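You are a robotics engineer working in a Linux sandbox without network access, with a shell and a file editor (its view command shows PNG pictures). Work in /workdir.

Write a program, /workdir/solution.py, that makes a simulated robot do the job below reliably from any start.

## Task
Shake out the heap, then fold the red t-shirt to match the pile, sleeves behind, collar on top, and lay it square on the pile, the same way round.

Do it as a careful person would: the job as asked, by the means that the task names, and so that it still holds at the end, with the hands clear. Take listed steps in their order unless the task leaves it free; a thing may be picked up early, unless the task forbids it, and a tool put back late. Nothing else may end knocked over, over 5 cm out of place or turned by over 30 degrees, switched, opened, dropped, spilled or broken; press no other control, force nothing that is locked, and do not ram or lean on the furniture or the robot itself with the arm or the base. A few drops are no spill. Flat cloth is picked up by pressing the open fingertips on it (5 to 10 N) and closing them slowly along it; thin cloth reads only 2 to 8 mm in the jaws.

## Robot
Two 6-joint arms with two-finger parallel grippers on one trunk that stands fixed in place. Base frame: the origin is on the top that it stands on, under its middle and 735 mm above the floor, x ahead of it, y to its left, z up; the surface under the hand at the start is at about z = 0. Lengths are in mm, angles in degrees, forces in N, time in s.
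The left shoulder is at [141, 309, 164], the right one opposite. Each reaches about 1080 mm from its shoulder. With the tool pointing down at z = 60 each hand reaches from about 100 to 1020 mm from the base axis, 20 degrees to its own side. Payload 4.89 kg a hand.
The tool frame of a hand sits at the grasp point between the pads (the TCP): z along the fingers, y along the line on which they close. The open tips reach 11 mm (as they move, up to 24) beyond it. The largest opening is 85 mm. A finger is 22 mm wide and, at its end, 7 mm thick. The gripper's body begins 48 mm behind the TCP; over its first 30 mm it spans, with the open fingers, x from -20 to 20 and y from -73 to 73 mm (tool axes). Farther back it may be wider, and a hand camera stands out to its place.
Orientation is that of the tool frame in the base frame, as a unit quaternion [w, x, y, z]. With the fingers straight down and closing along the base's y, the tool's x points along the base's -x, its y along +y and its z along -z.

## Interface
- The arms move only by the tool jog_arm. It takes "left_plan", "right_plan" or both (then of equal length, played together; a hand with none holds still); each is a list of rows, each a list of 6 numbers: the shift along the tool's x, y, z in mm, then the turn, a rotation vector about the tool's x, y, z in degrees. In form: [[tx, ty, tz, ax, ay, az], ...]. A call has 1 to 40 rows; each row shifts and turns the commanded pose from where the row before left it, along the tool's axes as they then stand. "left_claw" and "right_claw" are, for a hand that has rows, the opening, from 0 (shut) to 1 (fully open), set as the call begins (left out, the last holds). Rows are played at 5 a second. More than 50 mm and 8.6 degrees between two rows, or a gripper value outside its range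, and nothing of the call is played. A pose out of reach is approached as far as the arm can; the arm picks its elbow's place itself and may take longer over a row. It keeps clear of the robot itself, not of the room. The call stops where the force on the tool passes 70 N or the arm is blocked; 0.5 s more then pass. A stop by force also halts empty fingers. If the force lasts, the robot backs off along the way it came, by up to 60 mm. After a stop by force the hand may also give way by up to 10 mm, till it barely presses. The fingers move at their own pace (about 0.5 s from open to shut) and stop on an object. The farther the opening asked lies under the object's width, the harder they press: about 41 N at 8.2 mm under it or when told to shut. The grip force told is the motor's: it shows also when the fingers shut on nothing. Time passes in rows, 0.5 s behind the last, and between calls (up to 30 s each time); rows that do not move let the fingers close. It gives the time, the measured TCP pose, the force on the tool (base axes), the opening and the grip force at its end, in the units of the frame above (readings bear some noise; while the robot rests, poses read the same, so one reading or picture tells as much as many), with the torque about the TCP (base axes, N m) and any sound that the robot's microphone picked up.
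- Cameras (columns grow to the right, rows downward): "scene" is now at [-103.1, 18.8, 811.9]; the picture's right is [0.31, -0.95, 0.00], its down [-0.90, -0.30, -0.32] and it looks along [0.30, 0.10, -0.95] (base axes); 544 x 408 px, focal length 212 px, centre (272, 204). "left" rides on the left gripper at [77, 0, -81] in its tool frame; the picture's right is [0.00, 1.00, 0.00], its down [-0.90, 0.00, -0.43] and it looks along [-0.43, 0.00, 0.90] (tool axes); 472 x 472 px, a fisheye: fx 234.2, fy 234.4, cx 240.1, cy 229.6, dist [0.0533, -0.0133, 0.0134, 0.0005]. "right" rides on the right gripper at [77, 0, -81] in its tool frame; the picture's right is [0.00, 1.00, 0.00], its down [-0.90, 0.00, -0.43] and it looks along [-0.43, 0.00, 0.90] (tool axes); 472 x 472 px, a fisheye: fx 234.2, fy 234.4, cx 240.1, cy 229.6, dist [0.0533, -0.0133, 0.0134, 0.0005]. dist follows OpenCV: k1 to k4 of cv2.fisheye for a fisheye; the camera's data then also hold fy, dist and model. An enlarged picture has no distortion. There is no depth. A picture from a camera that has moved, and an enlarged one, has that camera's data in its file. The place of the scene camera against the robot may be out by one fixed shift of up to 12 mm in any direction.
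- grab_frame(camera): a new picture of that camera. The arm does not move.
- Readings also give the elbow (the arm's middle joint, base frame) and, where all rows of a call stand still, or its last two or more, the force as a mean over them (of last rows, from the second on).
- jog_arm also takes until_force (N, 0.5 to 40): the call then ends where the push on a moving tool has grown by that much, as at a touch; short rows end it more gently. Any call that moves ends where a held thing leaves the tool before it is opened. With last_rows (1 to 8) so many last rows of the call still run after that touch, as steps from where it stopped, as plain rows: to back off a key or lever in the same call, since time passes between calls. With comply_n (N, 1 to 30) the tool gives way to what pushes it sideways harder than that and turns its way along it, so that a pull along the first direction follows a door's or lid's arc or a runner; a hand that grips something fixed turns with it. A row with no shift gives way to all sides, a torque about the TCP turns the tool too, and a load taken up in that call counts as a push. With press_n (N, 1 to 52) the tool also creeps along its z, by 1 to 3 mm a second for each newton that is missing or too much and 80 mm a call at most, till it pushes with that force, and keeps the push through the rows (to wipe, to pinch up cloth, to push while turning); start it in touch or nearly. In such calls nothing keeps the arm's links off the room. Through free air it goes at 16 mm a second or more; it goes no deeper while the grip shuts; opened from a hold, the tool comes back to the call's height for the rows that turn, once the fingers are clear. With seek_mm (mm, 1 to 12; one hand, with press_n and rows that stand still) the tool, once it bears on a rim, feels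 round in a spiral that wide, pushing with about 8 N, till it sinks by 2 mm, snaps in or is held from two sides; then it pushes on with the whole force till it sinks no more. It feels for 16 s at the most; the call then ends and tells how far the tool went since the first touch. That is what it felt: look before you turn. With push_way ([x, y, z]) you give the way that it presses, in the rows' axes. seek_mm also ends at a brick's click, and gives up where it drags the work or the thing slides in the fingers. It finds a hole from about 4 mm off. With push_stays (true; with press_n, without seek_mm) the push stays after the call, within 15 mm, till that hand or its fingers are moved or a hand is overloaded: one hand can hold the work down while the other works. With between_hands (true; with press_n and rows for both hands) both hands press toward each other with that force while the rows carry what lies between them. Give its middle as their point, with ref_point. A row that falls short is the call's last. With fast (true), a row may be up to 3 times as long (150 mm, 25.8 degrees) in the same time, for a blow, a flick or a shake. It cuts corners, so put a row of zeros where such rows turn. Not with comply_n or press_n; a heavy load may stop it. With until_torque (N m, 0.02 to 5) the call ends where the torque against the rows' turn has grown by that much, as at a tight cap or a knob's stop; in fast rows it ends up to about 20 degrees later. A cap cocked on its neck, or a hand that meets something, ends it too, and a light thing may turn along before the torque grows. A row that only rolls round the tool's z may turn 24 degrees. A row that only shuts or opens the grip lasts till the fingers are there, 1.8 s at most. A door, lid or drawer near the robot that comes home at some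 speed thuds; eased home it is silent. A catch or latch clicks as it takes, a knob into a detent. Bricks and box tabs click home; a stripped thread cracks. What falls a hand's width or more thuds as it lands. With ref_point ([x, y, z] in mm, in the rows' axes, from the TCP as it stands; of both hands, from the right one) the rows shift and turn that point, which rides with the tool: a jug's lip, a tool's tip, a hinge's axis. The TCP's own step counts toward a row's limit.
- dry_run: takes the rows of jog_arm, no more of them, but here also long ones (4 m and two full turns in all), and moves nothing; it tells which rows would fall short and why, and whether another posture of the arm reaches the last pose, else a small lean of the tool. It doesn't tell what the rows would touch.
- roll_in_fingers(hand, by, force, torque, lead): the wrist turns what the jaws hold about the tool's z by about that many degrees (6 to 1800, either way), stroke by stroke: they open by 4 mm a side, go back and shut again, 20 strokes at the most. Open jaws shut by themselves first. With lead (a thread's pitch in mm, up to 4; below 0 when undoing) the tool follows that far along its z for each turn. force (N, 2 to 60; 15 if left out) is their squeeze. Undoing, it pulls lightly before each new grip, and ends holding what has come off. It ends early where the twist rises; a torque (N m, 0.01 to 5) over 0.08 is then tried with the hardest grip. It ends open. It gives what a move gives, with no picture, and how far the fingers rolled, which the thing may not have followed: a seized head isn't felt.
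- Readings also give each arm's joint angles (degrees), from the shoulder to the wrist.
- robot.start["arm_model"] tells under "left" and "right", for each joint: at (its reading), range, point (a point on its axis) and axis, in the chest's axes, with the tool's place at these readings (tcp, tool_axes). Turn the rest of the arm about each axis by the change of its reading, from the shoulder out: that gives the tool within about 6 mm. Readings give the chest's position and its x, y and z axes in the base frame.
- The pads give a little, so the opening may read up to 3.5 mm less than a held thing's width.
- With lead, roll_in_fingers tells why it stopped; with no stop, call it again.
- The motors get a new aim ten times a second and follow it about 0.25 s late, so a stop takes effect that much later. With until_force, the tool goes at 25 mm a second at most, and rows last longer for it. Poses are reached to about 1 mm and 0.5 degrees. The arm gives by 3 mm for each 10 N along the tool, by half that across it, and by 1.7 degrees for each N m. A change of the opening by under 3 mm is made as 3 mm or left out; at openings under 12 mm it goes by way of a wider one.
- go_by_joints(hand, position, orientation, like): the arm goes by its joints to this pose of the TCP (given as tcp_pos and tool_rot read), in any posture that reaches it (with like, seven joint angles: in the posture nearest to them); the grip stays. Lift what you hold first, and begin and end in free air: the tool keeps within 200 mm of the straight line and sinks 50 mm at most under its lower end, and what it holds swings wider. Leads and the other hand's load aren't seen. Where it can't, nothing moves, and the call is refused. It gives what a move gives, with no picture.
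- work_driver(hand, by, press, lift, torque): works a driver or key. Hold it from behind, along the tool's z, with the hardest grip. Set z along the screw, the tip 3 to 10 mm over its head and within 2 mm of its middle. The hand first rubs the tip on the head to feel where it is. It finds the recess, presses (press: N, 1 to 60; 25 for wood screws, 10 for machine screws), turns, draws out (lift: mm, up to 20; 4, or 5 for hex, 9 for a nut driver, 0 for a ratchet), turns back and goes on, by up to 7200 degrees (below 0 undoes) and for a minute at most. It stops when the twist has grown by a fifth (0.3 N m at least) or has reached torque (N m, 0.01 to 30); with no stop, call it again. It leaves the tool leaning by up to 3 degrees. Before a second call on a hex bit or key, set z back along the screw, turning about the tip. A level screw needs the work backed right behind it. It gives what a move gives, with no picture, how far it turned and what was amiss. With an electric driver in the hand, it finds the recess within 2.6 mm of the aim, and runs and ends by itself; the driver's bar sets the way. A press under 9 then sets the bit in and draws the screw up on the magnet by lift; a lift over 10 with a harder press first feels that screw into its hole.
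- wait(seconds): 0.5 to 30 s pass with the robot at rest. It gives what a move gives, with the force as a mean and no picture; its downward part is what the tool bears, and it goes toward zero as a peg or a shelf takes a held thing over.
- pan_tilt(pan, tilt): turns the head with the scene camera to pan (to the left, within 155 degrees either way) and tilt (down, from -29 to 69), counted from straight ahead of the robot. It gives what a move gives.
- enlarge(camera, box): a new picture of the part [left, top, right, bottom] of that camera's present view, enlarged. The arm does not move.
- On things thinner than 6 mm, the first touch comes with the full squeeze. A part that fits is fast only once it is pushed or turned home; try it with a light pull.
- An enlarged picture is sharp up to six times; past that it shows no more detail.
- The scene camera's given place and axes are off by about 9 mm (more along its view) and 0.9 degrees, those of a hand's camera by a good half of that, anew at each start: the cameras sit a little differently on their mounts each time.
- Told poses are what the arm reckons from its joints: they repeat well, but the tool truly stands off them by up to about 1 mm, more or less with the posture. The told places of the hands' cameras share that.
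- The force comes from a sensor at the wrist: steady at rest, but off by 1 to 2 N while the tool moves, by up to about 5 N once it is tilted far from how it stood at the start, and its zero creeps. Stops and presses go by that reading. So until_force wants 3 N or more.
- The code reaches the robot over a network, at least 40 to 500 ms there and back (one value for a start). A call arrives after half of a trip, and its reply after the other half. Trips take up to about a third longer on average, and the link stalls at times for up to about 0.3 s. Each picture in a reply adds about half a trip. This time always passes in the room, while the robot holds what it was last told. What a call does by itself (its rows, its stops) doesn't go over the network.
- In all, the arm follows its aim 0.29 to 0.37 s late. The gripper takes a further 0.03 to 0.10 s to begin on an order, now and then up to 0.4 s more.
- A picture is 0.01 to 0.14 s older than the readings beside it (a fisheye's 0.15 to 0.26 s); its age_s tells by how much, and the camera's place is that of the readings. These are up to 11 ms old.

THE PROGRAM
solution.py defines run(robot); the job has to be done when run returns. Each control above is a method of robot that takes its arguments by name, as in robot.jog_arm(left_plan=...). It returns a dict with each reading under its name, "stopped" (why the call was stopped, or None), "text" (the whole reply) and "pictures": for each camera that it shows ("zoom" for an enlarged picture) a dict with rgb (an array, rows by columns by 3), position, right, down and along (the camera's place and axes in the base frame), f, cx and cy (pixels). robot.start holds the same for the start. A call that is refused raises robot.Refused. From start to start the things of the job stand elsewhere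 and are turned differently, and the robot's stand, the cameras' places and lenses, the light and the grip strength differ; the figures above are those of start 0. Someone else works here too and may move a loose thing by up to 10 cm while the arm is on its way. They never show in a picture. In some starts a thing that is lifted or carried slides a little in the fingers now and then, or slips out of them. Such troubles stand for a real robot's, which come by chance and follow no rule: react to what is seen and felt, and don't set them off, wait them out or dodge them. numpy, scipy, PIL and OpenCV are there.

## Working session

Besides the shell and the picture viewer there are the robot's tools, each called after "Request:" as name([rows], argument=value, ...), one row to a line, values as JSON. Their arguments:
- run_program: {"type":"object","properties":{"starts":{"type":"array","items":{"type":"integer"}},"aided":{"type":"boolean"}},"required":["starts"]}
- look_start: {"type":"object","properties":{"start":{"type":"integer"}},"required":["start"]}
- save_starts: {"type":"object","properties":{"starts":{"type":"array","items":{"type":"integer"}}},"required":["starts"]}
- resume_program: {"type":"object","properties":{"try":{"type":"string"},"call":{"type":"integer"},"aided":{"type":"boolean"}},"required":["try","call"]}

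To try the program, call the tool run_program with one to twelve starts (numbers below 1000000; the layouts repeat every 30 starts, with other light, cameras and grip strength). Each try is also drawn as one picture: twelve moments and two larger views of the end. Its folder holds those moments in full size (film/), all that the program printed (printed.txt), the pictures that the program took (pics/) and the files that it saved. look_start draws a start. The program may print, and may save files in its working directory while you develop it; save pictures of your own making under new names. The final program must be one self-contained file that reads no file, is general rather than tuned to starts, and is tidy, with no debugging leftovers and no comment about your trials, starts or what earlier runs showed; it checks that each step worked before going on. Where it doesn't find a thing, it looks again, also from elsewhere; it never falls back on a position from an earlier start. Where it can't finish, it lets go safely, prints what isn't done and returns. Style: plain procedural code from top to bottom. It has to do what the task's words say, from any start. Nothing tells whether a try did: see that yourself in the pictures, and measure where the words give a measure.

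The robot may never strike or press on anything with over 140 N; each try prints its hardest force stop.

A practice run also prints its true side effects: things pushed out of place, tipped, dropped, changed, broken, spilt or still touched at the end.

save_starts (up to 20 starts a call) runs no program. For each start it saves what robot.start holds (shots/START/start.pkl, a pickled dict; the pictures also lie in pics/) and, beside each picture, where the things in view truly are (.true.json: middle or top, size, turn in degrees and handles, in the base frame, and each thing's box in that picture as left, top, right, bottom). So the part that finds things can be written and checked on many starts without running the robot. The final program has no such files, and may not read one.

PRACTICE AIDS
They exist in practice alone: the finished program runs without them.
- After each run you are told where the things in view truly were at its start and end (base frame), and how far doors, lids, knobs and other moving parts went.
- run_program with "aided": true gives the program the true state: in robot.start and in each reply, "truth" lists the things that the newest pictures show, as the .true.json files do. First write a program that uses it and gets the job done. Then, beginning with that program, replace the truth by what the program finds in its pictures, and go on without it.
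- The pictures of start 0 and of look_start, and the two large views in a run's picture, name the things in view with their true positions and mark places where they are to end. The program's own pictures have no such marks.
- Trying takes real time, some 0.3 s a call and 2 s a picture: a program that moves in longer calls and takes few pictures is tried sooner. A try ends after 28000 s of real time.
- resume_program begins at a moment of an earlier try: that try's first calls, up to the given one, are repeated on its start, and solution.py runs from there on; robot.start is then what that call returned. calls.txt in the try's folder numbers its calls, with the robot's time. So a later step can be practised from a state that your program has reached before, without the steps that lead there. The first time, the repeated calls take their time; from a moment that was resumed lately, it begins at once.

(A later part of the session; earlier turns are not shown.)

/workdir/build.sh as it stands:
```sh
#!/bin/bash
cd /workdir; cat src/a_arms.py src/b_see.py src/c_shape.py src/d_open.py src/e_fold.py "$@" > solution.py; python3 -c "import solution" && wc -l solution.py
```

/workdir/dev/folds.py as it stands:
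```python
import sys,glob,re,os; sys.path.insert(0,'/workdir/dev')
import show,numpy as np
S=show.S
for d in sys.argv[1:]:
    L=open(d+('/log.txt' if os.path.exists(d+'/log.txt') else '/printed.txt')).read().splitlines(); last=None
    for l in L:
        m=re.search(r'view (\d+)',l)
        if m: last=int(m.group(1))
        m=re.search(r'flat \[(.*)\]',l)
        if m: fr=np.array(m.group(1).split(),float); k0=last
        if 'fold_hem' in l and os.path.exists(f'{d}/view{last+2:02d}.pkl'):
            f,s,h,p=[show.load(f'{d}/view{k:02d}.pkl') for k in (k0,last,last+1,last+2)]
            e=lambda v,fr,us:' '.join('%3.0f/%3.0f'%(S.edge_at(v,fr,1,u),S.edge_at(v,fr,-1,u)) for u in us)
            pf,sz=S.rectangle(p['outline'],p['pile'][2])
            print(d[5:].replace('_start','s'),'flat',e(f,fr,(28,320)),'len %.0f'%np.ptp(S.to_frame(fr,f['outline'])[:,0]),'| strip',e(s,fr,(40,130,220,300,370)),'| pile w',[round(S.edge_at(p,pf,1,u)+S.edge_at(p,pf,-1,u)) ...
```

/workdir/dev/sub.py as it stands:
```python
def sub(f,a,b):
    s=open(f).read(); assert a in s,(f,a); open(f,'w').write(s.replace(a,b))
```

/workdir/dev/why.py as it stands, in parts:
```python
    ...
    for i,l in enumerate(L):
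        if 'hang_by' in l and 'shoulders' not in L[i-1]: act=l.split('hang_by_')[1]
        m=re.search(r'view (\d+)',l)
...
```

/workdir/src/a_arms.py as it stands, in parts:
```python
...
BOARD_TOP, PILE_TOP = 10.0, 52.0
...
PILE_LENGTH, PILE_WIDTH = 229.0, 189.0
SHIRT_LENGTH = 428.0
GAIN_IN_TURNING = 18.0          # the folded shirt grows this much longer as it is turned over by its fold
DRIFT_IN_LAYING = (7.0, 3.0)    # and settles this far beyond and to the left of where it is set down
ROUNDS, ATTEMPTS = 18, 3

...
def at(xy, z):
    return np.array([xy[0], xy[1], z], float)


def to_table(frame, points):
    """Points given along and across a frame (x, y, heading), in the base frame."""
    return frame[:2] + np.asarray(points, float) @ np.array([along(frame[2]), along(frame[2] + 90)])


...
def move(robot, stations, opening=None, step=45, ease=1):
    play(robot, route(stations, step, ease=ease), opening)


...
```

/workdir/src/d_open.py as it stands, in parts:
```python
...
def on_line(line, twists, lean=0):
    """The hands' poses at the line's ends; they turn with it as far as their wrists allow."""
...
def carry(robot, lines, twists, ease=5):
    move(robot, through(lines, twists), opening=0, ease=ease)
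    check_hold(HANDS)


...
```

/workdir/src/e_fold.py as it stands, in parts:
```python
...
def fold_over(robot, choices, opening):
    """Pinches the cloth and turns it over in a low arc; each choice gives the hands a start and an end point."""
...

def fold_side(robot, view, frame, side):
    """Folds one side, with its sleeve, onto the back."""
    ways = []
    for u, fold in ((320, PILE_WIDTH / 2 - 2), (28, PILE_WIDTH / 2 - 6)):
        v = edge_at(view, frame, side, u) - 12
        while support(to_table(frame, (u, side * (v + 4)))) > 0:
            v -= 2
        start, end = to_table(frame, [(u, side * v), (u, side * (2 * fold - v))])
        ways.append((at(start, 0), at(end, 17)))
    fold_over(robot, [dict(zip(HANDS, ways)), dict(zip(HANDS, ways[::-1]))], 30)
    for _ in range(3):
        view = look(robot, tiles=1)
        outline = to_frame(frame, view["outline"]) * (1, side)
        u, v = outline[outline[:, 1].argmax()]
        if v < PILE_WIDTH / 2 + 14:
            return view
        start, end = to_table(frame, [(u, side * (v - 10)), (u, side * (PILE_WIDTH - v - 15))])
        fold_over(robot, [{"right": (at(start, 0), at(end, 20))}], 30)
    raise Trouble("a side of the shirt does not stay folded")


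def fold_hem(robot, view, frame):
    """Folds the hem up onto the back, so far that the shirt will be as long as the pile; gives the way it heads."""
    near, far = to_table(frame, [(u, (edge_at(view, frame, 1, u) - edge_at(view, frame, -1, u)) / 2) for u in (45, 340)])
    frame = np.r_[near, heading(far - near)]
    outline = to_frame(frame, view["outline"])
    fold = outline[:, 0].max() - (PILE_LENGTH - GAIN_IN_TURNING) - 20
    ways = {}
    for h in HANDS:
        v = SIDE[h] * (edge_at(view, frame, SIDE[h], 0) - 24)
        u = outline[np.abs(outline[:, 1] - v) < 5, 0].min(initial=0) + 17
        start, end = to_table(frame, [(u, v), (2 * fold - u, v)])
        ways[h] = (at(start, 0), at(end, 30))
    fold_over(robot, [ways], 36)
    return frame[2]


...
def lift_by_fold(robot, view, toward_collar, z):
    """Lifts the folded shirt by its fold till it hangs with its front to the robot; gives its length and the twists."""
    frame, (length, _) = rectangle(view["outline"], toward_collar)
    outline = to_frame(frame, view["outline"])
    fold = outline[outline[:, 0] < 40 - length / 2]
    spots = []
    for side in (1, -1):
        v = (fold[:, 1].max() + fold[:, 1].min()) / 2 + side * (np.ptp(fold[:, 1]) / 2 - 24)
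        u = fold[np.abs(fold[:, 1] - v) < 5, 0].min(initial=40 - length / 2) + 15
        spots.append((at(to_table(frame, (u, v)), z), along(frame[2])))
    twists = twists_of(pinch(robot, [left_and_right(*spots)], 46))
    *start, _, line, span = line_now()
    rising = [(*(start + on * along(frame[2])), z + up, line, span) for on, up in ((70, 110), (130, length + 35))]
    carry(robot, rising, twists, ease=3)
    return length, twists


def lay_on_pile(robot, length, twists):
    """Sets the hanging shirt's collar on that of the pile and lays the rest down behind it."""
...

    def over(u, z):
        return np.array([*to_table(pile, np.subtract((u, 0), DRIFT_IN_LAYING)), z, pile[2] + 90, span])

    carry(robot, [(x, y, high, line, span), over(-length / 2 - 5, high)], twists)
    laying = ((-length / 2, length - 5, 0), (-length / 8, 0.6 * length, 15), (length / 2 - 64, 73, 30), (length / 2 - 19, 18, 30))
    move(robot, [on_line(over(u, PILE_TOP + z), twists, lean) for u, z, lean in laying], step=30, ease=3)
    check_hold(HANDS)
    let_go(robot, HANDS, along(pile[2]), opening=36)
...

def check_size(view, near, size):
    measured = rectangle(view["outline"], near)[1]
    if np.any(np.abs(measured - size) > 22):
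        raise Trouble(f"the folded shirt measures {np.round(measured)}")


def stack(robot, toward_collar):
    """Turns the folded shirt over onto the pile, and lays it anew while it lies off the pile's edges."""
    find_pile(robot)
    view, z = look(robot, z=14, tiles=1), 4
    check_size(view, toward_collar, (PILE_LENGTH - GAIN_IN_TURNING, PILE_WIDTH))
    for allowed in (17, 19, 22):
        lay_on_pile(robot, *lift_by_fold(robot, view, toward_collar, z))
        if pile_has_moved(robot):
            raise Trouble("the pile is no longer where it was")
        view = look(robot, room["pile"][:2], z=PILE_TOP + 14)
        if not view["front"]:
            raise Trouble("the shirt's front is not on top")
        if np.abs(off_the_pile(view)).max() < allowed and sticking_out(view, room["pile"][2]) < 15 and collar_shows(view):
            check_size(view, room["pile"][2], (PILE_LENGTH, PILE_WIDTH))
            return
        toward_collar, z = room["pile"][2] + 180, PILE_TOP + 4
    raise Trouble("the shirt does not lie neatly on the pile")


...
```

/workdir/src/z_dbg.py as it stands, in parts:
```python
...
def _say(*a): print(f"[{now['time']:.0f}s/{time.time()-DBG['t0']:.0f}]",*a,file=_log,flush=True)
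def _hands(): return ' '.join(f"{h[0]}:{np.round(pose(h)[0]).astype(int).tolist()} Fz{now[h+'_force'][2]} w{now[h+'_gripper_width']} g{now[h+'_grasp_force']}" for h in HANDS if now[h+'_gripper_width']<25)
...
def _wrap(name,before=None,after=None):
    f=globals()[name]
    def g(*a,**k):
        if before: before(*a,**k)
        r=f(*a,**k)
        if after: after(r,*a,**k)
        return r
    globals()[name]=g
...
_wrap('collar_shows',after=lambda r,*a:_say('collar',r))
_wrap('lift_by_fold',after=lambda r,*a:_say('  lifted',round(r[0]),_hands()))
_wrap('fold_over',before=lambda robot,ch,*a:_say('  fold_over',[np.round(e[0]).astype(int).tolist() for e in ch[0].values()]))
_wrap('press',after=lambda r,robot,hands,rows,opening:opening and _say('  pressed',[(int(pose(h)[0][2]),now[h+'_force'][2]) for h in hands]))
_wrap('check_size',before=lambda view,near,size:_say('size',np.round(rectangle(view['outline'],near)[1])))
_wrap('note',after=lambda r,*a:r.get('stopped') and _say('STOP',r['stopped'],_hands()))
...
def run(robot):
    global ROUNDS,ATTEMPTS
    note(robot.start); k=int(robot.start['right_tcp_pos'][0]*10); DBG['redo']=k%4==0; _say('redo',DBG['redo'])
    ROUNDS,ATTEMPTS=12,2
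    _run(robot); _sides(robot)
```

View /tmp/t.png

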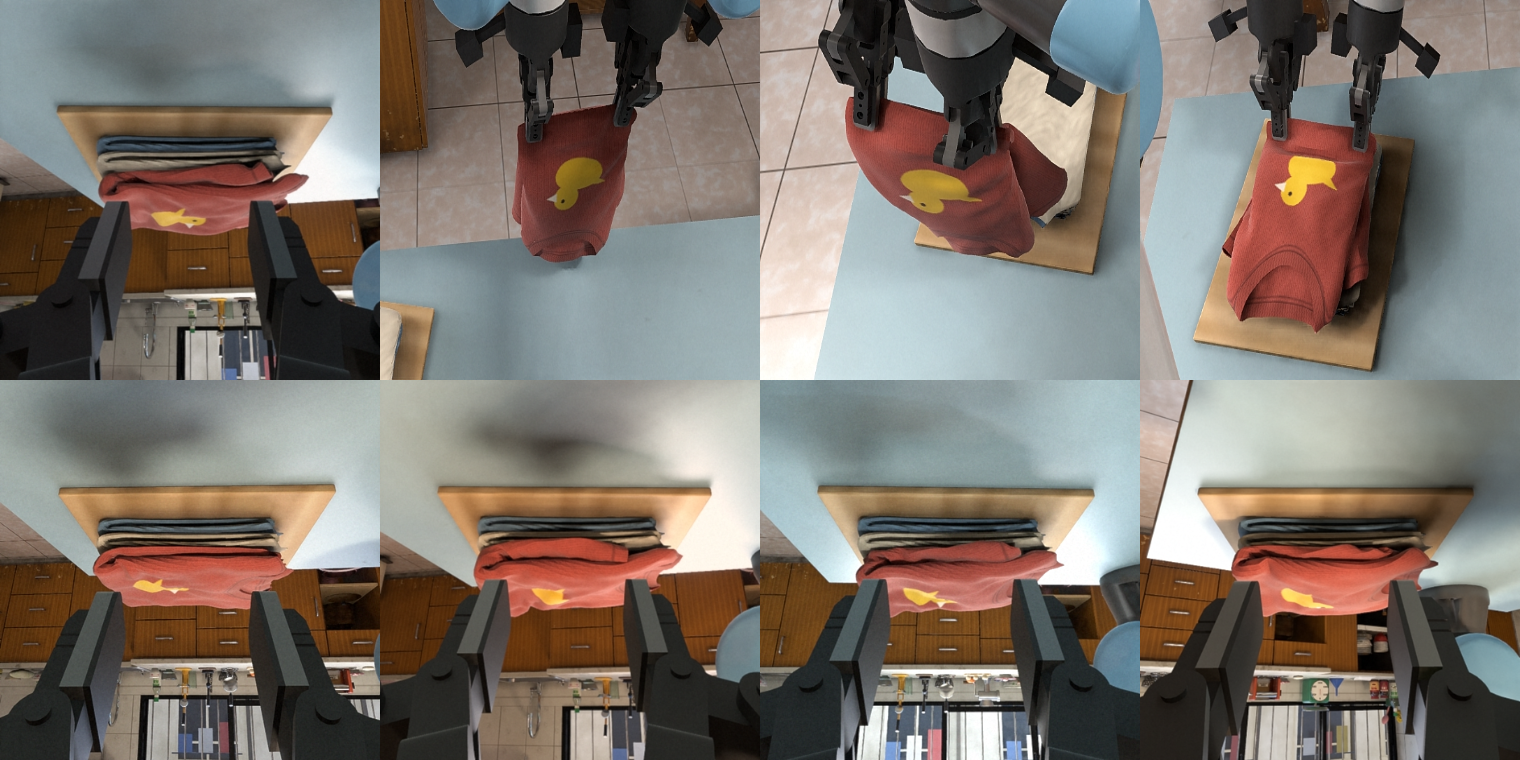

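```bash
cd /workdir; python3 - <<'E'
import sys; sys.path.insert(0,'dev')
from sub import sub
A,E='src/a_arms.py','src/e_fold.py'
sub(A,'''GAIN_IN_TURNING = 18.0          # the folded shirt grows this much longer as it is turned over by its fold
DRIFT_IN_LAYING = (7.0, 3.0)    # and settles this far beyond and to the left of where it is set down
''','''GAIN_IN_TURNING = 15.0          # the folded shirt grows this much longer as it is turned over by its fold
''')
sub(E,'''def fold_side(robot, view, frame, side):
    """Folds one side, with its sleeve, onto the back."""
    ways = []
    for u, fold in ((320, PILE_WIDTH / 2 - 2), (28, PILE_WIDTH / 2 - 6)):''','''def fold_side(robot, view, frame, side, sleeve_z):
    """Folds one side, with its sleeve, onto the back; a little further at the hem, which is to lie hidden."""
    ways = []
    for u, fold, z in ((320, PILE_WIDTH / 2 + 5, sleeve_z), (28, PILE_WIDTH / 2 - 9, 17)):''')
sub(E,"ways.append((at(start, 0), at(end, 17)))","ways.append((at(start, 0), at(end, z)))")
sub(E,"if v < PILE_WIDTH / 2 + 14:","if v < PILE_WIDTH / 2 + 22:")
sub(E,"fold_over(robot, [{\"right\": (at(start, 0), at(end, 20))}], 30)","fold_over(robot, [{\"right\": (at(start, 0), at(end, sleeve_z))}], 30)")
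sub(E,'''    """Folds the hem up onto the back, so far that the shirt will be as long as the pile; gives the way it heads."""''','''    """Folds the hem up to just short of the collar, which makes the shirt as long as the pile; gives the way it heads."""''')
sub(E,'''    fold = outline[:, 0].max() - (PILE_LENGTH - GAIN_IN_TURNING) - 20
''','')
sub(E,"[(u, v), (2 * fold - u, v)]","[(u, v), (outline[:, 0].max() - 54, v)]")
sub(E,'''its front to the robot; gives its length and the twists."""''','''its front to the robot; gives the hands' twists."""''')
sub(E,"    return length, twists\n","    return twists\n")
sub(E,'''        return np.array([*to_table(pile, np.subtract((u, 0), DRIFT_IN_LAYING)), z, pile[2] + 90, span])

    carry(robot, [(x, y, high, line, span), over(-length / 2 - 5, high)], twists)
    laying = ((-length / 2, length - 5, 0), (-length / 8, 0.6 * length, 15), (length / 2 - 64, 73, 30), (length / 2 - 19, 18, 30))
    move(robot, [on_line(over(u, PILE_TOP + z), twists, lean) for u, z, lean in laying], step=30, ease=3)
''','''        return np.array([*to_table(pile, (length / 2 - 19 - short, 0)), z, pile[2] + 90, span])

    carry(robot, [(x, y, high, line, span), over(length, high)], twists)
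    laying = ((length - 5, length - 12, 0), (0.72 * length, 0.62 * length, 15), (75, 70, 30), (30, 35, 30), (0, 20, 30))
    move(robot, [on_line(over(short, PILE_TOP + z), twists, lean) for short, z, lean in laying], step=30, ease=3)
''')
sub(E,"def over(u, z):","def over(short, z):")
sub(E,'''    check_size(view, toward_collar, (PILE_LENGTH - GAIN_IN_TURNING, PILE_WIDTH))
''','''    length = checked_size(view, toward_collar, (PILE_LENGTH - GAIN_IN_TURNING, PILE_WIDTH))[0]
''')
sub(E,"lay_on_pile(robot, *lift_by_fold(robot, view, toward_collar, z))","lay_on_pile(robot, length, lift_by_fold(robot, view, toward_collar, z))")
sub(E,"def check_size(","def checked_size(")
sub(E,'''measures {np.round(measured)}")
''','''measures {np.round(measured)}")
    return measured
''')
sub(E,"            check_size(view, room","            checked_size(view, room")
sub(E,'''            for side in (1, -1):
                view = fold_side(robot, view, frame, side)''','''            for side, sleeve_z in ((1, 22), (-1, 36)):
                view = fold_side(robot, view, frame, side, sleeve_z)''')
D='src/z_dbg.py'
sub(D,"_say('  lifted',round(r[0]),_hands())","_say('  lifted',_hands())")
sub(D,"_wrap('check_size'","_wrap('checked_size'")
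sub(D,"DBG['redo']=k%4==0","DBG['redo']=False")
E
./build.sh src/z_dbg.py; cat /tmp/fk2.py; timeout 500 python3 /tmp/fk2.py 0 2>&1 | tail -15; rm -f log.txt view*.pkl
```

```text
1108 solution.py
import sys,os,glob
sys.path.insert(0,'/workdir'); sys.path.insert(0,'/workdir/dev')
import numpy as np,cv2
import fake, solution as S, show
os.makedirs('/tmp/fk',exist_ok=True); os.chdir('/tmp/fk'); D='/workdir/runs/'
def tv(f,dx=0,dy=0):
    v=show.load(D+f+'.pkl'); M=np.float32([[1,0,dy],[0,1,dx]])
    return cv2.warpAffine(np.float32(v['plan']),M,(1300,780)),cv2.warpAffine(np.uint8(v['mask']),M,(1300,780))
sc=[tv(f'019_start19/view0{k}') for k in (4,5,6)]+[tv('019_start27/view08',0,-20)]
top=show.load(D+'019_start27/view10.pkl')
lf=S.lying_flat
S.lying_flat=lambda view,leeway:lf(view,2)
S.check_size=lambda *a:0
for k in map(int,sys.argv[1:]):
    S.room.clear(); rb=fake.Robot(k,list(sc)); print('START',k,rb.pile)
    c=np.array([405,332])-S.ORIGIN; M=cv2.getRotationMatrix2D((float(c[1]),float(c[0])),float(rb.pile[2]),0.85); M[:,2]+=(rb.pile[1]-332,rb.pile[0]-405)
    rb.scenes.append((cv2.warpAffine(np.float32(top['plan']),M,(1300,780)),cv2.warpAffine(np.uint8(top['mask']),M,(1300,780))))
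    S.room.clear(); S.run(rb)
START 0 [419. 274.  -9.]
this attempt failed: the shirt does not lie neatly on the pile
this attempt failed: the shirt would not come to lie flat
not done: the shirt does not lie folded on the pile
```

Request:
run_program(starts=[54,55,56,57,58,59,60,61,62,63,64,65], aided=true)

```text
start 54: the program ran to its end; ended at 254 s after 129 calls; force stops 0; side effects: none; picture: runs/026_start54/film.png
truly, at the start (base frame, mm): red t-shirt middle [117.0, 111.0, 32.0], its own corners (two of the hem, then the upper outer ends) [[196.0, 115.0, 1.0], [124.0, 106.0, 1.0], [68.0, 209.0, 1.0], [172.0, 34.0, 1.0]], the middle of its top edge [33.0, 133.0, 5.0], 21% lying open; folded cream t-shirt middle [405.0, 206.0, 41.0], turned 84.0 degrees; folded blue t-shirt middle [407.0, 220.0, 20.0], turned 81.0 degrees; linen board middle [407.0, 211.0, 5.0], turned 83.0 degrees
truly, at the end (base frame, mm): red t-shirt middle [425.0, 205.0, 66.0], its own corners (two of the hem, then the upper outer ends) [[345.0, 155.0, 55.0], [341.0, 248.0, 57.0], [369.0, 206.0, 77.0], [360.0, 160.0, 74.0]], the middle of its top edge [314.0, 215.0, 53.0], 28% lying open; folded cream t-shirt middle [405.0, 206.0, 41.0], turned 84.0 degrees

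start 55: the program ran to its end; ended at 701 s after 315 calls; force stops 0; side effects: none; picture: runs/026_start55/film.png
truly, at the start (base frame, mm): red t-shirt middle [117.0, 111.0, 32.0], its own corners (two of the hem, then the upper outer ends) [[196.0, 115.0, 1.0], [124.0, 106.0, 1.0], [68.0, 209.0, 1.0], [172.0, 34.0, 1.0]], the middle of its top edge [33.0, 133.0, 5.0], 21% lying open; folded cream t-shirt middle [441.0, 277.0, 41.0], turned 95.0 degrees; folded blue t-shirt middle [439.0, 283.0, 20.0], turned 92.0 degrees; linen board middle [442.0, 282.0, 5.0], turned 93.0 degrees
truly, at the end (base frame, mm): red t-shirt middle [457.0, 279.0, 65.0], its own corners (two of the hem, then the upper outer ends) [[391.0, 212.0, 62.0], [367.0, 336.0, 54.0], [406.0, 241.0, 77.0], [416.0, 280.0, 65.0]], the middle of its top edge [341.0, 283.0, 53.0], 30% lying open; folded cream t-shirt middle [444.0, 283.0, 41.0], turned 91.0 degrees
this attempt failed: the folded shirt measures [229. 219.]
this attempt failed: the folded shirt measures [231. 212.]
not done: the shirt does not lie folded on the pile

start 56: the program ran to its end; ended at 718 s after 342 calls; force stops 0; side effects: none; picture: runs/026_start56/film.png
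truly, at the start (base frame, mm): red t-shirt middle [117.0, 111.0, 32.0], its own corners (two of the hem, then the upper outer ends) [[196.0, 115.0, 1.0], [124.0, 106.0, 1.0], [68.0, 209.0, 1.0], [172.0, 34.0, 1.0]], the middle of its top edge [33.0, 133.0, 5.0], 21% lying open; folded cream t-shirt middle [389.0, 238.0, 41.0], turned 94.0 degrees; folded blue t-shirt middle [387.0, 244.0, 20.0], turned 91.0 degrees; linen board middle [390.0, 243.0, 5.0], turned 93.0 degrees
truly, at the end (base frame, mm): red t-shirt middle [404.0, 239.0, 67.0], its own corners (two of the hem, then the upper outer ends) [[334.0, 182.0, 68.0], [330.0, 309.0, 57.0], [339.0, 246.0, 79.0], [353.0, 237.0, 84.0]], the middle of its top edge [292.0, 232.0, 53.0], 30% lying open; folded cream t-shirt middle [389.0, 238.0, 41.0], turned 94.0 degrees
this attempt failed: the shirt would not come to lie flat
this attempt failed: the folded shirt measures [230. 211.]
not done: the shirt does not lie folded on the pile

start 57: the program ran to its end; ended at 280 s after 139 calls; force stops 0; side effects: none; picture: runs/026_start57/film.png
truly, at the start (base frame, mm): red t-shirt middle [117.0, 111.0, 32.0], its own corners (two of the hem, then the upper outer ends) [[196.0, 115.0, 1.0], [124.0, 106.0, 1.0], [68.0, 209.0, 1.0], [172.0, 34.0, 1.0]], the middle of its top edge [33.0, 133.0, 5.0], 21% lying open; folded cream t-shirt middle [398.0, 321.0, 41.0], turned 91.0 degrees; folded blue t-shirt middle [399.0, 330.0, 20.0], turned 88.0 degrees; linen board middle [399.0, 326.0, 5.0], turned 89.0 degrees
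truly, at the end (base frame, mm): red t-shirt middle [421.0, 325.0, 66.0], its own corners (two of the hem, then the upper outer ends) [[344.0, 253.0, 64.0], [352.0, 358.0, 63.0], [362.0, 317.0, 70.0], [397.0, 363.0, 66.0]], the middle of its top edge [303.0, 324.0, 53.0], 30% lying open; folded cream t-shirt middle [398.0, 321.0, 41.0], turned 91.0 degrees; folded blue t-shirt middle [399.0, 330.0, 20.0], turned 88.0 degrees; linen board middle [399.0, 326.0, 5.0], turned 89.0 degrees

start 58: the program ran to its end; ended at 448 s after 245 calls; force stops 0; side effects: none; picture: runs/026_start58/film.png
truly, at the start (base frame, mm): red t-shirt middle [123.0, 129.0, 32.0], its own corners (two of the hem, then the upper outer ends) [[44.0, 125.0, 1.0], [116.0, 134.0, 1.0], [172.0, 31.0, 1.0], [68.0, 206.0, 1.0]], the middle of its top edge [207.0, 107.0, 5.0], 21% lying open; folded cream t-shirt middle [377.0, 200.0, 41.0], turned 96.0 degrees; folded blue t-shirt middle [375.0, 204.0, 20.0], turned 94.0 degrees; linen board middle [378.0, 205.0, 5.0], turned 95.0 degrees
truly, at the end (base frame, mm): red t-shirt middle [396.0, 209.0, 67.0], its own corners (two of the hem, then the upper outer ends) [[329.0, 156.0, 60.0], [328.0, 276.0, 60.0], [323.0, 203.0, 66.0], [351.0, 227.0, 59.0]], the middle of its top edge [279.0, 195.0, 53.0], 29% lying open; folded cream t-shirt middle [377.0, 200.0, 41.0], turned 96.0 degrees
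this attempt failed: a side of the shirt does not stay folded

start 59: the program ran to its end; ended at 277 s after 136 calls; force stops 0; side effects: none; picture: runs/026_start59/film.png
truly, at the start (base frame, mm): red t-shirt middle [123.0, 129.0, 32.0], its own corners (two of the hem, then the upper outer ends) [[44.0, 125.0, 1.0], [116.0, 134.0, 1.0], [172.0, 31.0, 1.0], [68.0, 206.0, 1.0]], the middle of its top edge [207.0, 107.0, 5.0], 21% lying open; folded cream t-shirt middle [388.0, 274.0, 41.0], turned 93.0 degrees; folded blue t-shirt middle [387.0, 281.0, 20.0], turned 90.0 degrees; linen board middle [389.0, 279.0, 5.0], turned 92.0 degrees
truly, at the end (base frame, mm): red t-shirt middle [404.0, 277.0, 66.0], its own corners (two of the hem, then the upper outer ends) [[338.0, 243.0, 67.0], [333.0, 313.0, 61.0], [337.0, 250.0, 75.0], [352.0, 284.0, 63.0]], the middle of its top edge [287.0, 272.0, 53.0], 29% lying open; folded cream t-shirt middle [388.0, 274.0, 41.0], turned 93.0 degrees

start 60: the program ran to its end; ended at 285 s after 156 calls; force stops 0; side effects: none; picture: runs/026_start60/film.png
truly, at the start (base frame, mm): red t-shirt middle [117.0, 111.0, 32.0], its own corners (two of the hem, then the upper outer ends) [[196.0, 115.0, 1.0], [124.0, 106.0, 1.0], [68.0, 209.0, 1.0], [172.0, 34.0, 1.0]], the middle of its top edge [33.0, 133.0, 5.0], 21% lying open; folded cream t-shirt middle [419.0, 274.0, 41.0], turned 81.0 degrees; folded blue t-shirt middle [422.0, 287.0, 20.0], turned 78.0 degrees; linen board middle [421.0, 278.0, 5.0], turned 79.0 degrees
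truly, at the end (base frame, mm): red t-shirt middle [434.0, 274.0, 66.0], its own corners (two of the hem, then the upper outer ends) [[358.0, 234.0, 69.0], [386.0, 292.0, 61.0], [375.0, 335.0, 61.0], [377.0, 259.0, 58.0]], the middle of its top edge [316.0, 284.0, 53.0], 28% lying open; folded cream t-shirt middle [419.0, 274.0, 41.0], turned 81.0 degrees

start 61: the program ran to its end; ended at 481 s after 245 calls; force stops 0; side effects: none; picture: runs/026_start61/film.png
truly, at the start (base frame, mm): red t-shirt middle [123.0, 129.0, 32.0], its own corners (two of the hem, then the upper outer ends) [[44.0, 125.0, 1.0], [116.0, 134.0, 1.0], [172.0, 31.0, 1.0], [68.0, 206.0, 1.0]], the middle of its top edge [207.0, 107.0, 5.0], 21% lying open; folded cream t-shirt middle [348.0, 295.0, 41.0], turned 97.0 degrees; folded blue t-shirt middle [346.0, 299.0, 20.0], turned 95.0 degrees; linen board middle [349.0, 300.0, 5.0], turned 96.0 degrees
truly, at the end (base frame, mm): red t-shirt middle [363.0, 304.0, 66.0], its own corners (two of the hem, then the upper outer ends) [[296.0, 245.0, 55.0], [288.0, 346.0, 64.0], [297.0, 330.0, 62.0], [323.0, 322.0, 64.0]], the middle of its top edge [248.0, 299.0, 53.0], 30% lying open; folded cream t-shirt middle [348.0, 296.0, 41.0], turned 98.0 degrees
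this attempt failed: the folded shirt measures [236. 212.]

start 62: the program ran to its end; ended at 281 s after 154 calls; force stops 0; side effects: none; picture: runs/026_start62/film.png
truly, at the start (base frame, mm): red t-shirt middle [117.0, 111.0, 32.0], its own corners (two of the hem, then the upper outer ends) [[196.0, 115.0, 1.0], [124.0, 106.0, 1.0], [68.0, 209.0, 1.0], [172.0, 34.0, 1.0]], the middle of its top edge [33.0, 133.0, 5.0], 21% lying open; folded cream t-shirt middle [408.0, 309.0, 41.0], turned 95.0 degrees; folded blue t-shirt middle [406.0, 314.0, 20.0], turned 93.0 degrees; linen board middle [409.0, 314.0, 5.0], turned 94.0 degrees
truly, at the end (base frame, mm): red t-shirt middle [428.0, 309.0, 68.0], its own corners (two of the hem, then the upper outer ends) [[366.0, 236.0, 66.0], [370.0, 392.0, 62.0], [387.0, 294.0, 70.0], [399.0, 278.0, 67.0]], the middle of its top edge [324.0, 290.0, 53.0], 29% lying open; folded cream t-shirt middle [408.0, 309.0, 41.0], turned 95.0 degrees; folded blue t-shirt middle [406.0, 314.0, 20.0], turned 93.0 degrees; linen board middle [409.0, 314.0, 5.0], turned 94.0 degrees

start 63: the program ran to its end; ended at 802 s after 371 calls; force stops 0; side effects: none; picture: runs/026_start63/film.png
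truly, at the start (base frame, mm): red t-shirt middle [123.0, 129.0, 32.0], its own corners (two of the hem, then the upper outer ends) [[44.0, 125.0, 1.0], [116.0, 134.0, 1.0], [172.0, 31.0, 1.0], [68.0, 206.0, 1.0]], the middle of its top edge [207.0, 107.0, 5.0], 21% lying open; folded cream t-shirt middle [396.0, 247.0, 41.0], turned 95.0 degrees; folded blue t-shirt middle [394.0, 253.0, 20.0], turned 92.0 degrees; linen board middle [397.0, 252.0, 5.0], turned 94.0 degrees
truly, at the end (base frame, mm): red t-shirt middle [402.0, -128.0, 8.0], its own corners (two of the hem, then the upper outer ends) [[204.0, -222.0, 2.0], [192.0, -46.0, 2.0], [527.0, -13.0, 17.0], [539.0, -259.0, 4.0]], the middle of its top edge [561.0, -149.0, 8.0], 63% lying open; folded cream t-shirt middle [396.0, 247.0, 41.0], turned 95.0 degrees; folded blue t-shirt middle [394.0, 253.0, 20.0], turned 92.0 degrees; linen board middle [397.0, 252.0, 5.0], turned 94.0 degrees
this attempt failed: the folded shirt measures [246. 212.]
this attempt failed: the shirt would not come to lie flat
not done: the shirt does not lie folded on the pile

start 64: the program ran to its end; ended at 507 s after 252 calls; force stops 0; side effects: none; picture: runs/026_start64/film.png
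truly, at the start (base frame, mm): red t-shirt middle [123.0, 129.0, 32.0], its own corners (two of the hem, then the upper outer ends) [[44.0, 125.0, 1.0], [116.0, 134.0, 1.0], [172.0, 31.0, 1.0], [68.0, 206.0, 1.0]], the middle of its top edge [207.0, 107.0, 5.0], 21% lying open; folded cream t-shirt middle [384.0, 213.0, 41.0], turned 81.0 degrees; folded blue t-shirt middle [387.0, 226.0, 20.0], turned 78.0 degrees; linen board middle [386.0, 217.0, 5.0], turned 79.0 degrees
truly, at the end (base frame, mm): red t-shirt middle [397.0, 212.0, 66.0], its own corners (two of the hem, then the upper outer ends) [[310.0, 152.0, 66.0], [345.0, 274.0, 64.0], [348.0, 245.0, 63.0], [353.0, 217.0, 72.0]], the middle of its top edge [283.0, 236.0, 53.0], 30% lying open; folded cream t-shirt middle [384.0, 213.0, 41.0], turned 81.0 degrees
this attempt failed: a hand fell short of its aim
this attempt failed: the folded shirt measures [239. 213.]
not done: the shirt does not lie folded on the pile

start 65: the program ran to its end; ended at 341 s after 155 calls; force stops 0; side effects: none; picture: runs/026_start65/film.png
truly, at the start (base frame, mm): red t-shirt middle [123.0, 129.0, 32.0], its own corners (two of the hem, then the upper outer ends) [[44.0, 125.0, 1.0], [116.0, 134.0, 1.0], [172.0, 31.0, 1.0], [68.0, 206.0, 1.0]], the middle of its top edge [207.0, 107.0, 5.0], 21% lying open; folded cream t-shirt middle [423.0, 260.0, 41.0], turned 96.0 degrees; folded blue t-shirt middle [420.0, 265.0, 20.0], turned 93.0 degrees; linen board middle [423.0, 265.0, 5.0], turned 94.0 degrees
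truly, at the end (base frame, mm): red t-shirt middle [442.0, 262.0, 66.0], its own corners (two of the hem, then the upper outer ends) [[352.0, 229.0, 53.0], [349.0, 288.0, 61.0], [384.0, 256.0, 78.0], [388.0, 259.0, 72.0]], the middle of its top edge [327.0, 251.0, 53.0], 29% lying open; folded cream t-shirt middle [423.0, 260.0, 41.0], turned 96.0 degrees
```

```bash
cd /workdir; python3 dev/ev.py runs/026_start*; python3 dev/folds.py runs/026_start*; grep -H -E "off pile|stick|size|collar" runs/026_start*/log.txt | sed 's/runs.026_start//; s/.log.txt//' | awk '{ $1=substr($1,1,2); printf "%s%s", ($1!=p?"\n"$1" ":" | "), substr($0,4); p=$1}'
```

```text
026_start54 off [  9  14 -10   0] size [228 204] turn -1 stick [2 5 6] fill 0.89 neck [-101   -8] 53 top 88.0 hem [[-64, -64], [-78, 28]] tsize None
026_start55 off [ 4  6  2 18] size [231 212] turn 2 stick [2 6 7] fill 0.89 neck [-104    9] 53 top 86.0 hem [[-58, -64], [-75, 61]] tsize None
026_start56 off [ 5 14 -4  9] size [230 211] turn -1 stick [1 6 4] fill 0.89 neck [-102   -2] 53 top 94.0 hem [[-63, -55], [-60, 72]] tsize None
026_start57 off [13 15 -6  7] size [233 211] turn -2 stick [1 4 8] fill 0.89 neck [-105   -3] 53 top 87.0 hem [[-62, -72], [-56, 33]] tsize None
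026_start58 off [11 18  2 -3] size [238 204] turn 3 stick [1 7 1] fill 0.87 neck [-103   -2] 53 top 90.0 hem [[-60, -48], [-42, 71]] tsize None
026_start59 off [ 7 12  0  6] size [234 208] turn 1 stick [1 7 7] fill 0.87 neck [-105    1] 53 top 90.0 hem [[-56, -31], [-56, 39]] tsize None
026_start60 off [5 1 1 3] size [236 191] turn -1 stick [0 2 2] fill 0.92 neck [-104   -8] 53 top 87.0 hem [[-54, -50], [-37, 12]] tsize None
026_start61 off [ 6 18 -2  1] size [232 207] turn -3 stick [1 3 9] fill 0.89 neck [-104    7] 53 top 89.0 hem [[-61, -51], [-60, 50]] tsize None
026_start62 off [12  8 -1  8] size [238 204] turn 1 stick [2 4 2] fill 0.90 neck [-92 -10] 53 top 87.0 hem [[-56, -69], [-35, 86]] tsize None
runs/026_start63 not on pile
026_start64 off [ 7 12  5 12] size [239 213] turn 2 stick [ 1  9 10] fill 0.85 neck [-105    9] 53 top 89.0 hem [[-68, -71], [-48, 54]] tsize None
026_start65 off [ 7  6 -7  6] size [229 201] turn 1 stick [2 4 4] fill 0.91 neck [-104    2] 53 top 91.0 hem [[-82, -22], [-77, 37]] tsize None
026s54 flat 162/156 192/193 len 441 | strip  89/ 73  92/ 82  95/ 88  96/ 91  93/101 | pile w [190, 189, 194, 200, 201] fill 0.89 open 0.87
026s55 flat 161/160 197/250 len 439 | strip  87/ 76  94/ 87  93/ 90  92/ 93  90/ 97 | pile w [190, 193, 207, 216, 189] fill 0.85 open 0.96
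026s55 flat 162/161 254/187 len 446 | strip  94/ 85  94/ 94  92/ 97  88/102  86/110 | pile w [187, 194, 203, 212, 212] fill 0.89 open 0.97
026s56 flat 148/156 196/206 len 441 | strip  94/ 78  99/ 86 101/ 90 102/ 94 101/ 98 | pile w [191, 195, 204, 211, 208] fill 0.89 open 0.92
026s57 flat 163/155 199/246 len 443 | strip  91/ 85  97/ 89 101/ 91 103/ 95 104/ 97 | pile w [199, 195, 204, 209, 199] fill 0.89 open 0.92
026s58 flat 155/157 196/237 len 441 | strip  95/ 73  98/ 81  98/ 85  98/ 87 101/ 90 | pile w [183, 190, 199, 204, 200] fill 0.87 open 0.93
026s59 flat 164/159 243/201 len 444 | strip  87/ 81  93/ 92  91/ 95  91/ 96  93/101 | pile w [184, 185, 197, 206, 205] fill 0.87 open 0.97
026s60 flat 163/163 182/203 len 437 | strip  87/ 86  92/ 93  96/ 92  95/ 92  94/ 94 | pile w [188, 186, 188, 190, 185] fill 0.92 open 0.88
026s61 flat 159/164 211/235 len 443 | strip  92/ 79  96/ 87 100/ 88 103/ 93 103/ 97 | pile w [192, 192, 196, 211, 207] fill 0.88 open 0.96
026s61 flat 162/160 197/226 len 447 | strip  93/ 83  95/ 89  95/ 92  94/ 93  94/103 | pile w [185, 190, 197, 206, 206] fill 0.89 open 0.94
026s62 flat 139/150 208/201 len 429 | strip  91/101  96/ 81 100/ 88 103/ 88 106/ 87 | pile w [197, 196, 199, 204, 202] fill 0.90 open 0.84
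026s63 flat 161/167 209/197 len 427 | strip  88/ 77  93/ 86  96/ 92  98/101  94/108 | pile w [187, 197, 206, 212, 210] fill 0.89 open 0.9
026s64 flat 161/158 225/214 len 443 | strip  89/ 76  93/ 89  90/ 94  88/ 96  88/ 99 | pile w [185, 189, 196, 210, 206] fill 0.85 open 0.96
026s65 flat 161/165 208/208 len 423 | strip  91/ 78  96/ 80  98/ 86  95/ 95  96/ 99 | pile w [188, 189, 195, 201, 200] fill 0.91 open 0.9

54 size [217. 197.] | off pile [ 7. 11. -8. 4.] | stick 6.0 | collar True | size [228. 204.]
55 size [227. 188.] | off pile [ 5. 6. 9. 23.] | off pile [ 5. 8. 5. 20.] | off pile [ 4. 16. -3. 14.] | stick 8.0 | collar True | size [229. 219.] | size [221. 199.] | off pile [ 3. 8. 1. 15.] | stick 6.0 | collar True | size [231. 212.]
56 size [219. 200.] | off pile [ 6. 12. -4. 11.] | stick 6.0 | collar True | size [230. 211.]
57 size [219. 202.] | off pile [11. 14. -4. 8.] | stick 6.0 | collar True | size [233. 211.]
58 size [223. 190.] | off pile [ 8. 16. 3. -1.] | stick 6.0 | collar True | size [238. 204.]
59 size [223. 196.] | off pile [ 6. 11. 2. 7.] | stick 7.0 | collar True | size [234. 208.]
60 size [221. 192.] | off pile [4. 1. 2. 2.] | stick 2.0 | collar True | size [236. 191.]
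61 size [219. 204.] | off pile [ 7. 15. 2. 8.] | stick 12.0 | collar True | size [236. 212.] | size [218. 197.] | off pile [ 4. 16. 0. 3.] | stick 8.0 | collar True | size [232. 207.]
62 size [218. 198.] | off pile [10. 7. -0. 8.] | stick 4.0 | collar True | size [238. 204.]
63 size [228. 203.] | off pile [10. 14. 8. 10.] | stick 6.0 | collar True | size [246. 212.]
64 size [222. 188.] | off pile [ 6. 9. 7. 14.] | stick 10.0 | collar True | size [239. 213.]
65 size [214. 195.] | off pile [ 5. 4. -5. 8.] | stick 4.0 | collar True | size [229. 201.]
```

```bash
cd /workdir; fs=""; for s in 54 55 56 57 58 59 60 61 62 64 65; do fs="$fs $(ls runs/026_start$s/view*.pkl | tail -1)"; done; python3 dev/show.py $fs -c 4 -s 1.15 -r 165 -n
```

```text
(no output)
```

View /tmp/t.png

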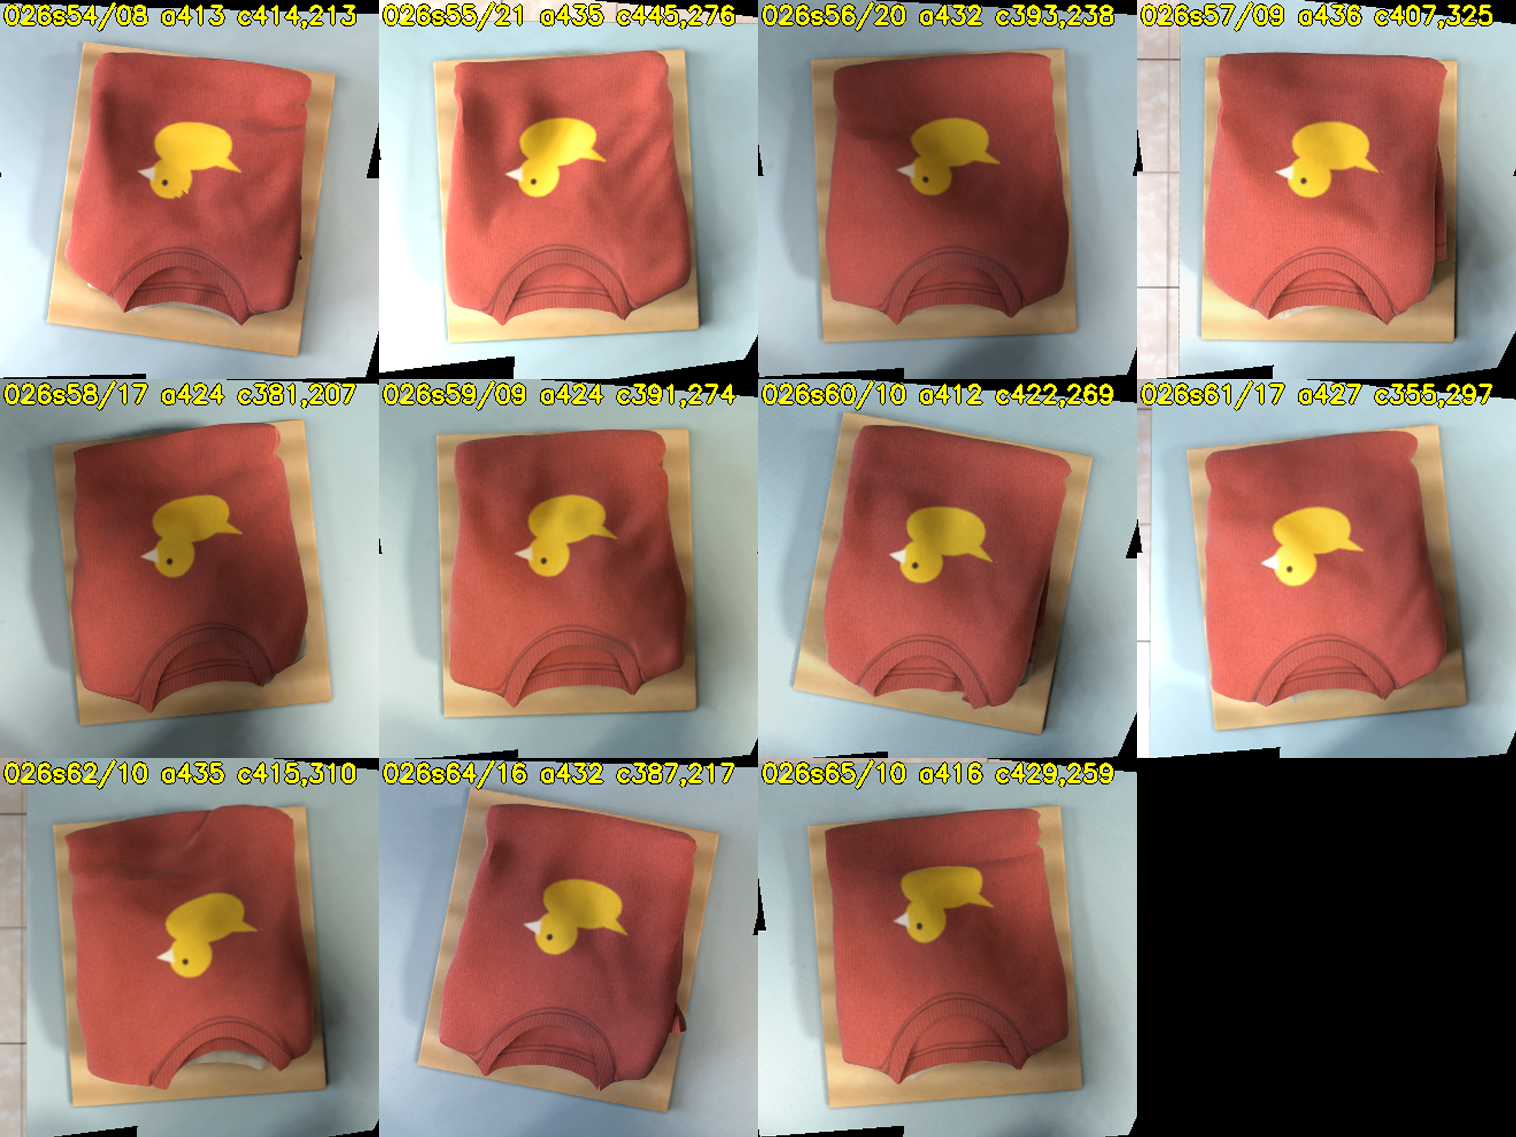

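```bash
cd /workdir; for s in 54 55 56 57 58 59 60 61 62 63 64 65; do echo -n "$s: "; grep -E "hang_by|fold_side|fold_hem|lay_on|put_down|flat|view" runs/026_start$s/log.txt | sed -E 's/^\[[^]]*\] //; s/view ([0-9]+) area ([0-9]+) front (.)[a-z]* open ([0-9.]*).*/[\1:\2\3 \4]/; s/hang_by_//; s/flat.*/FLAT/' | tr '\n' ' '; echo; echo; done; grep -B12 -A3 "put_down" runs/026_start64/log.txt | head -40; cat runs/026_start*/printed.txt | sort | uniq -c
```

```text
54: [1:300F 0.21] one [2:746F 0.48] two [3:1202F 0.78] hem [4:1335F 0.87] FLAT fold_side [5:1086F 0.71] fold_side [6:753F 0.49] fold_hem [7:386F 0.27] lay_on_pile [8:413T 0.28] 

55: [1:302F 0.21] one [2:619F 0.42] two [3:1070T 0.7] two [4:1361F 0.89] hem [5:1458F 0.96] FLAT fold_side [6:1136F 0.75] fold_side [7:770F 0.52] fold_hem [8:395F 0.27] lay_on_pile [9:447T 0.31] lay_on_pile [10:442T 0.32] lay_on_pile [11:435T 0.3] put_down [12:582T 0.3] one [13:476T 0.32] one [14:549F 0.38] two [15:1350T 0.88] hem [16:1259T 0.84] hem [17:1471F 0.97] FLAT fold_side [18:1078F 0.71] fold_side [19:803F 0.53] fold_hem [20:399F 0.28] lay_on_pile [21:435T 0.3] put_down 

56: [1:300F 0.21] one [2:680F 0.45] two [3:887T 0.59] hem [4:1142F 0.74] hem [5:1245F 0.81] shoulders two [6:1283F 0.84] hem [7:1295F 0.85] shoulders two [8:1341F 0.88] hem [9:1347F 0.88] one [10:900F 0.59] two [11:960F 0.63] hem [12:1107T 0.73] hem put_down [13:1051T 0.69] two [14:1034F 0.68] hem [15:1166T 0.76] hem [16:1393F 0.92] FLAT fold_side [17:1123F 0.75] fold_side [18:799F 0.54] fold_hem [19:404F 0.28] lay_on_pile [20:432T 0.3] put_down 

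57: [1:302F 0.21] one [2:621F 0.42] two [3:1024T 0.68] two [4:1355F 0.89] hem [5:1423F 0.92] FLAT fold_side [6:1155F 0.75] fold_side [7:811F 0.52] fold_hem [8:401F 0.28] lay_on_pile [9:436T 0.3] 

58: [1:296F 0.21] one [2:614F 0.42] two [3:841F 0.56] hem [4:1403T 0.92] hem [5:1301T 0.86] hem [6:1386F 0.92] FLAT fold_side [7:1194F 0.79] [8:1202F 0.79] [9:1195F 0.79] put_down [10:1196F 0.79] hem [11:1165F 0.77] shoulders two [12:1307F 0.86] hem [13:1428F 0.93] FLAT fold_side [14:1131F 0.75] fold_side [15:769F 0.51] fold_hem [16:384F 0.27] lay_on_pile [17:424T 0.29] 

59: [1:296F 0.21] one [2:710F 0.49] two [3:1188T 0.79] hem [4:1284T 0.85] hem [5:1481F 0.97] FLAT fold_side [6:1117F 0.73] fold_side [7:791F 0.52] fold_hem [8:395F 0.28] lay_on_pile [9:424T 0.29] 

60: [1:302F 0.21] one [2:754F 0.5] two [3:994F 0.65] hem [4:1256F 0.81] shoulders two [5:1362F 0.88] hem [6:1354F 0.88] FLAT fold_side [7:1099F 0.71] fold_side [8:783F 0.52] fold_hem [9:385F 0.27] lay_on_pile [10:412T 0.28] 

61: [1:295F 0.21] one [2:806F 0.55] two [3:1318T 0.87] hem [4:1458F 0.96] FLAT fold_side [5:1153F 0.76] fold_side [6:808F 0.54] fold_hem [7:406F 0.29] lay_on_pile [8:439T 0.3] put_down [9:583T 0.3] one [10:446T 0.3] one [11:609F 0.41] two [12:1140F 0.75] hem [13:1463F 0.94] FLAT fold_side [14:1143F 0.73] fold_side [15:798F 0.52] fold_hem [16:384F 0.27] lay_on_pile [17:427T 0.3] 

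62: [1:302F 0.21] one [2:643F 0.43] two [3:809F 0.53] hem [4:1235F 0.8] shoulders two [5:1304F 0.85] hem [6:1292F 0.84] FLAT fold_side [7:1090F 0.72] fold_side [8:784F 0.53] fold_hem [9:391F 0.27] lay_on_pile [10:435T 0.29] 

63: [1:297F 0.21] one [2:855F 0.58] two [3:1095F 0.72] hem [4:1455T 0.94] hem [5:1276T 0.84] hem [6:1377F 0.9] FLAT fold_side [7:1115F 0.72] fold_side [8:787F 0.53] fold_hem [9:414F 0.29] lay_on_pile [10:463T 0.31] put_down [11:619T 0.31] one [12:536F 0.36] two [13:733F 0.5] hem [14:1006T 0.64] hem [15:1078T 0.7] hem [16:1059F 0.68] shoulders two [17:993F 0.64] hem [18:1027F 0.66] shoulders two [19:998F 0.65] hem [20:1039F 0.66] one [21:558T 0.37] two [22:739F 0.5] hem put_down 

64: [1:296F 0.21] one [2:843F 0.57] two [3:1082F 0.72] hem [4:1432T 0.94] hem [5:1227T 0.81] hem [6:1305F 0.84] FLAT fold_side [7:980F 0.64] fold_side put_down [8:785F 0.52] two [9:1108F 0.72] hem [10:1088F 0.71] shoulders two [11:1271F 0.83] hem [12:1459F 0.96] FLAT fold_side [13:1114F 0.72] fold_side [14:769F 0.51] fold_hem [15:387F 0.27] lay_on_pile [16:432T 0.3] put_down 

65: [1:296F 0.21] one [2:623F 0.42] two [3:1144F 0.75] hem [4:1458T 0.95] hem [5:1276T 0.84] hem [6:1361F 0.9] FLAT fold_side [7:1075F 0.71] fold_side [8:763F 0.5] fold_hem [9:383F 0.27] lay_on_pile [10:416T 0.29] 

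[212s/1567] flat [ 172.7 -156.2   -6.1]
[212s/1567] fold_side
[212s/1567]   fold_over [[515, 35, 0], [216, -12, 0]]
[220s/1594]   pressed [(2, 9.4), (2, 8.7)]
[226s/1669]   pinched l:[515, 33, 3] Fz8.4 w2.4 g14.1 r:[216, -12, 3] Fz5.7 w2.1 g43.2
[230s/1707]   release l:[488, -217, 18] Fz0.2 w2.4 g13.3 r:[203, -136, 15] Fz0.2 w2.1 g42.8
[235s/1732] view 7 area 980 front False open 0.64 top 31.0
[235s/1732] fold_side
[235s/1732]   fold_over [[473, -354, 0], [185, -303, 0]]
[243s/1763]   pressed [(4, 7.4), (6, 8.3)]
[250s/1844]   pinched l:[472, -353, 5] Fz6.5 w3.1 g42.8 r:[187, -300, 7] Fz9.8 w3.8 g11.9
[252s/1875]   release l:[488, -223, 32] Fz-0.9 w2.8 g42.7 r:[197, -187, 14] Fz7.0 w3.8 g10.8
[257s/1905] put_down
[257s/1905]   release 
[262s/1919] view 8 area 785 front False open 0.52 top 43.0
[262s/1920] hang_by_two
--
[466s/3119] view 15 area 387 front False open 0.27 top 41.0
[466s/3119] size [222. 188.]
[474s/3146]   pressed [(5, 5.5), (6, 5.0)]
[480s/3205]   pinched l:[399, -87, 8] Fz9.2 w6.3 g42.7 r:[402, -225, 8] Fz8.2 w8.4 g19.2
[483s/3230]   lifted l:[528, -87, 257] Fz-0.8 w5.9 g43.0 r:[531, -224, 258] Fz0.1 w8.0 g17.8
[483s/3230] lay_on_pile
[491s/3309]   release l:[486, 269, 71] Fz0.6 w5.9 g42.7 r:[464, 132, 71] Fz0.2 w8.0 g17.8
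[497s/3341] view 16 area 432 front True open 0.3 top 89.0
[497s/3341] off pile [ 6.  9.  7. 14.]
[497s/3341] stick 10.0
[497s/3342] collar True
[497s/3342] size [239. 213.]
[497s/3342] put_down
[497s/3342]   release 
      4 not done: the shirt does not lie folded on the pile
      1 this attempt failed: a hand fell short of its aim
      1 this attempt failed: a side of the shirt does not stay folded
      1 this attempt failed: the folded shirt measures [229. 219.]
      1 this attempt failed: the folded shirt measures [230. 211.]
      1 this attempt failed: the folded shirt measures [231. 212.]
      1 this attempt failed: the folded shirt measures [236. 212.]
      1 this attempt failed: the folded shirt measures [239. 213.]
      1 this attempt failed: the folded shirt measures [246. 212.]
      2 this attempt failed: the shirt would not come to lie flat
```

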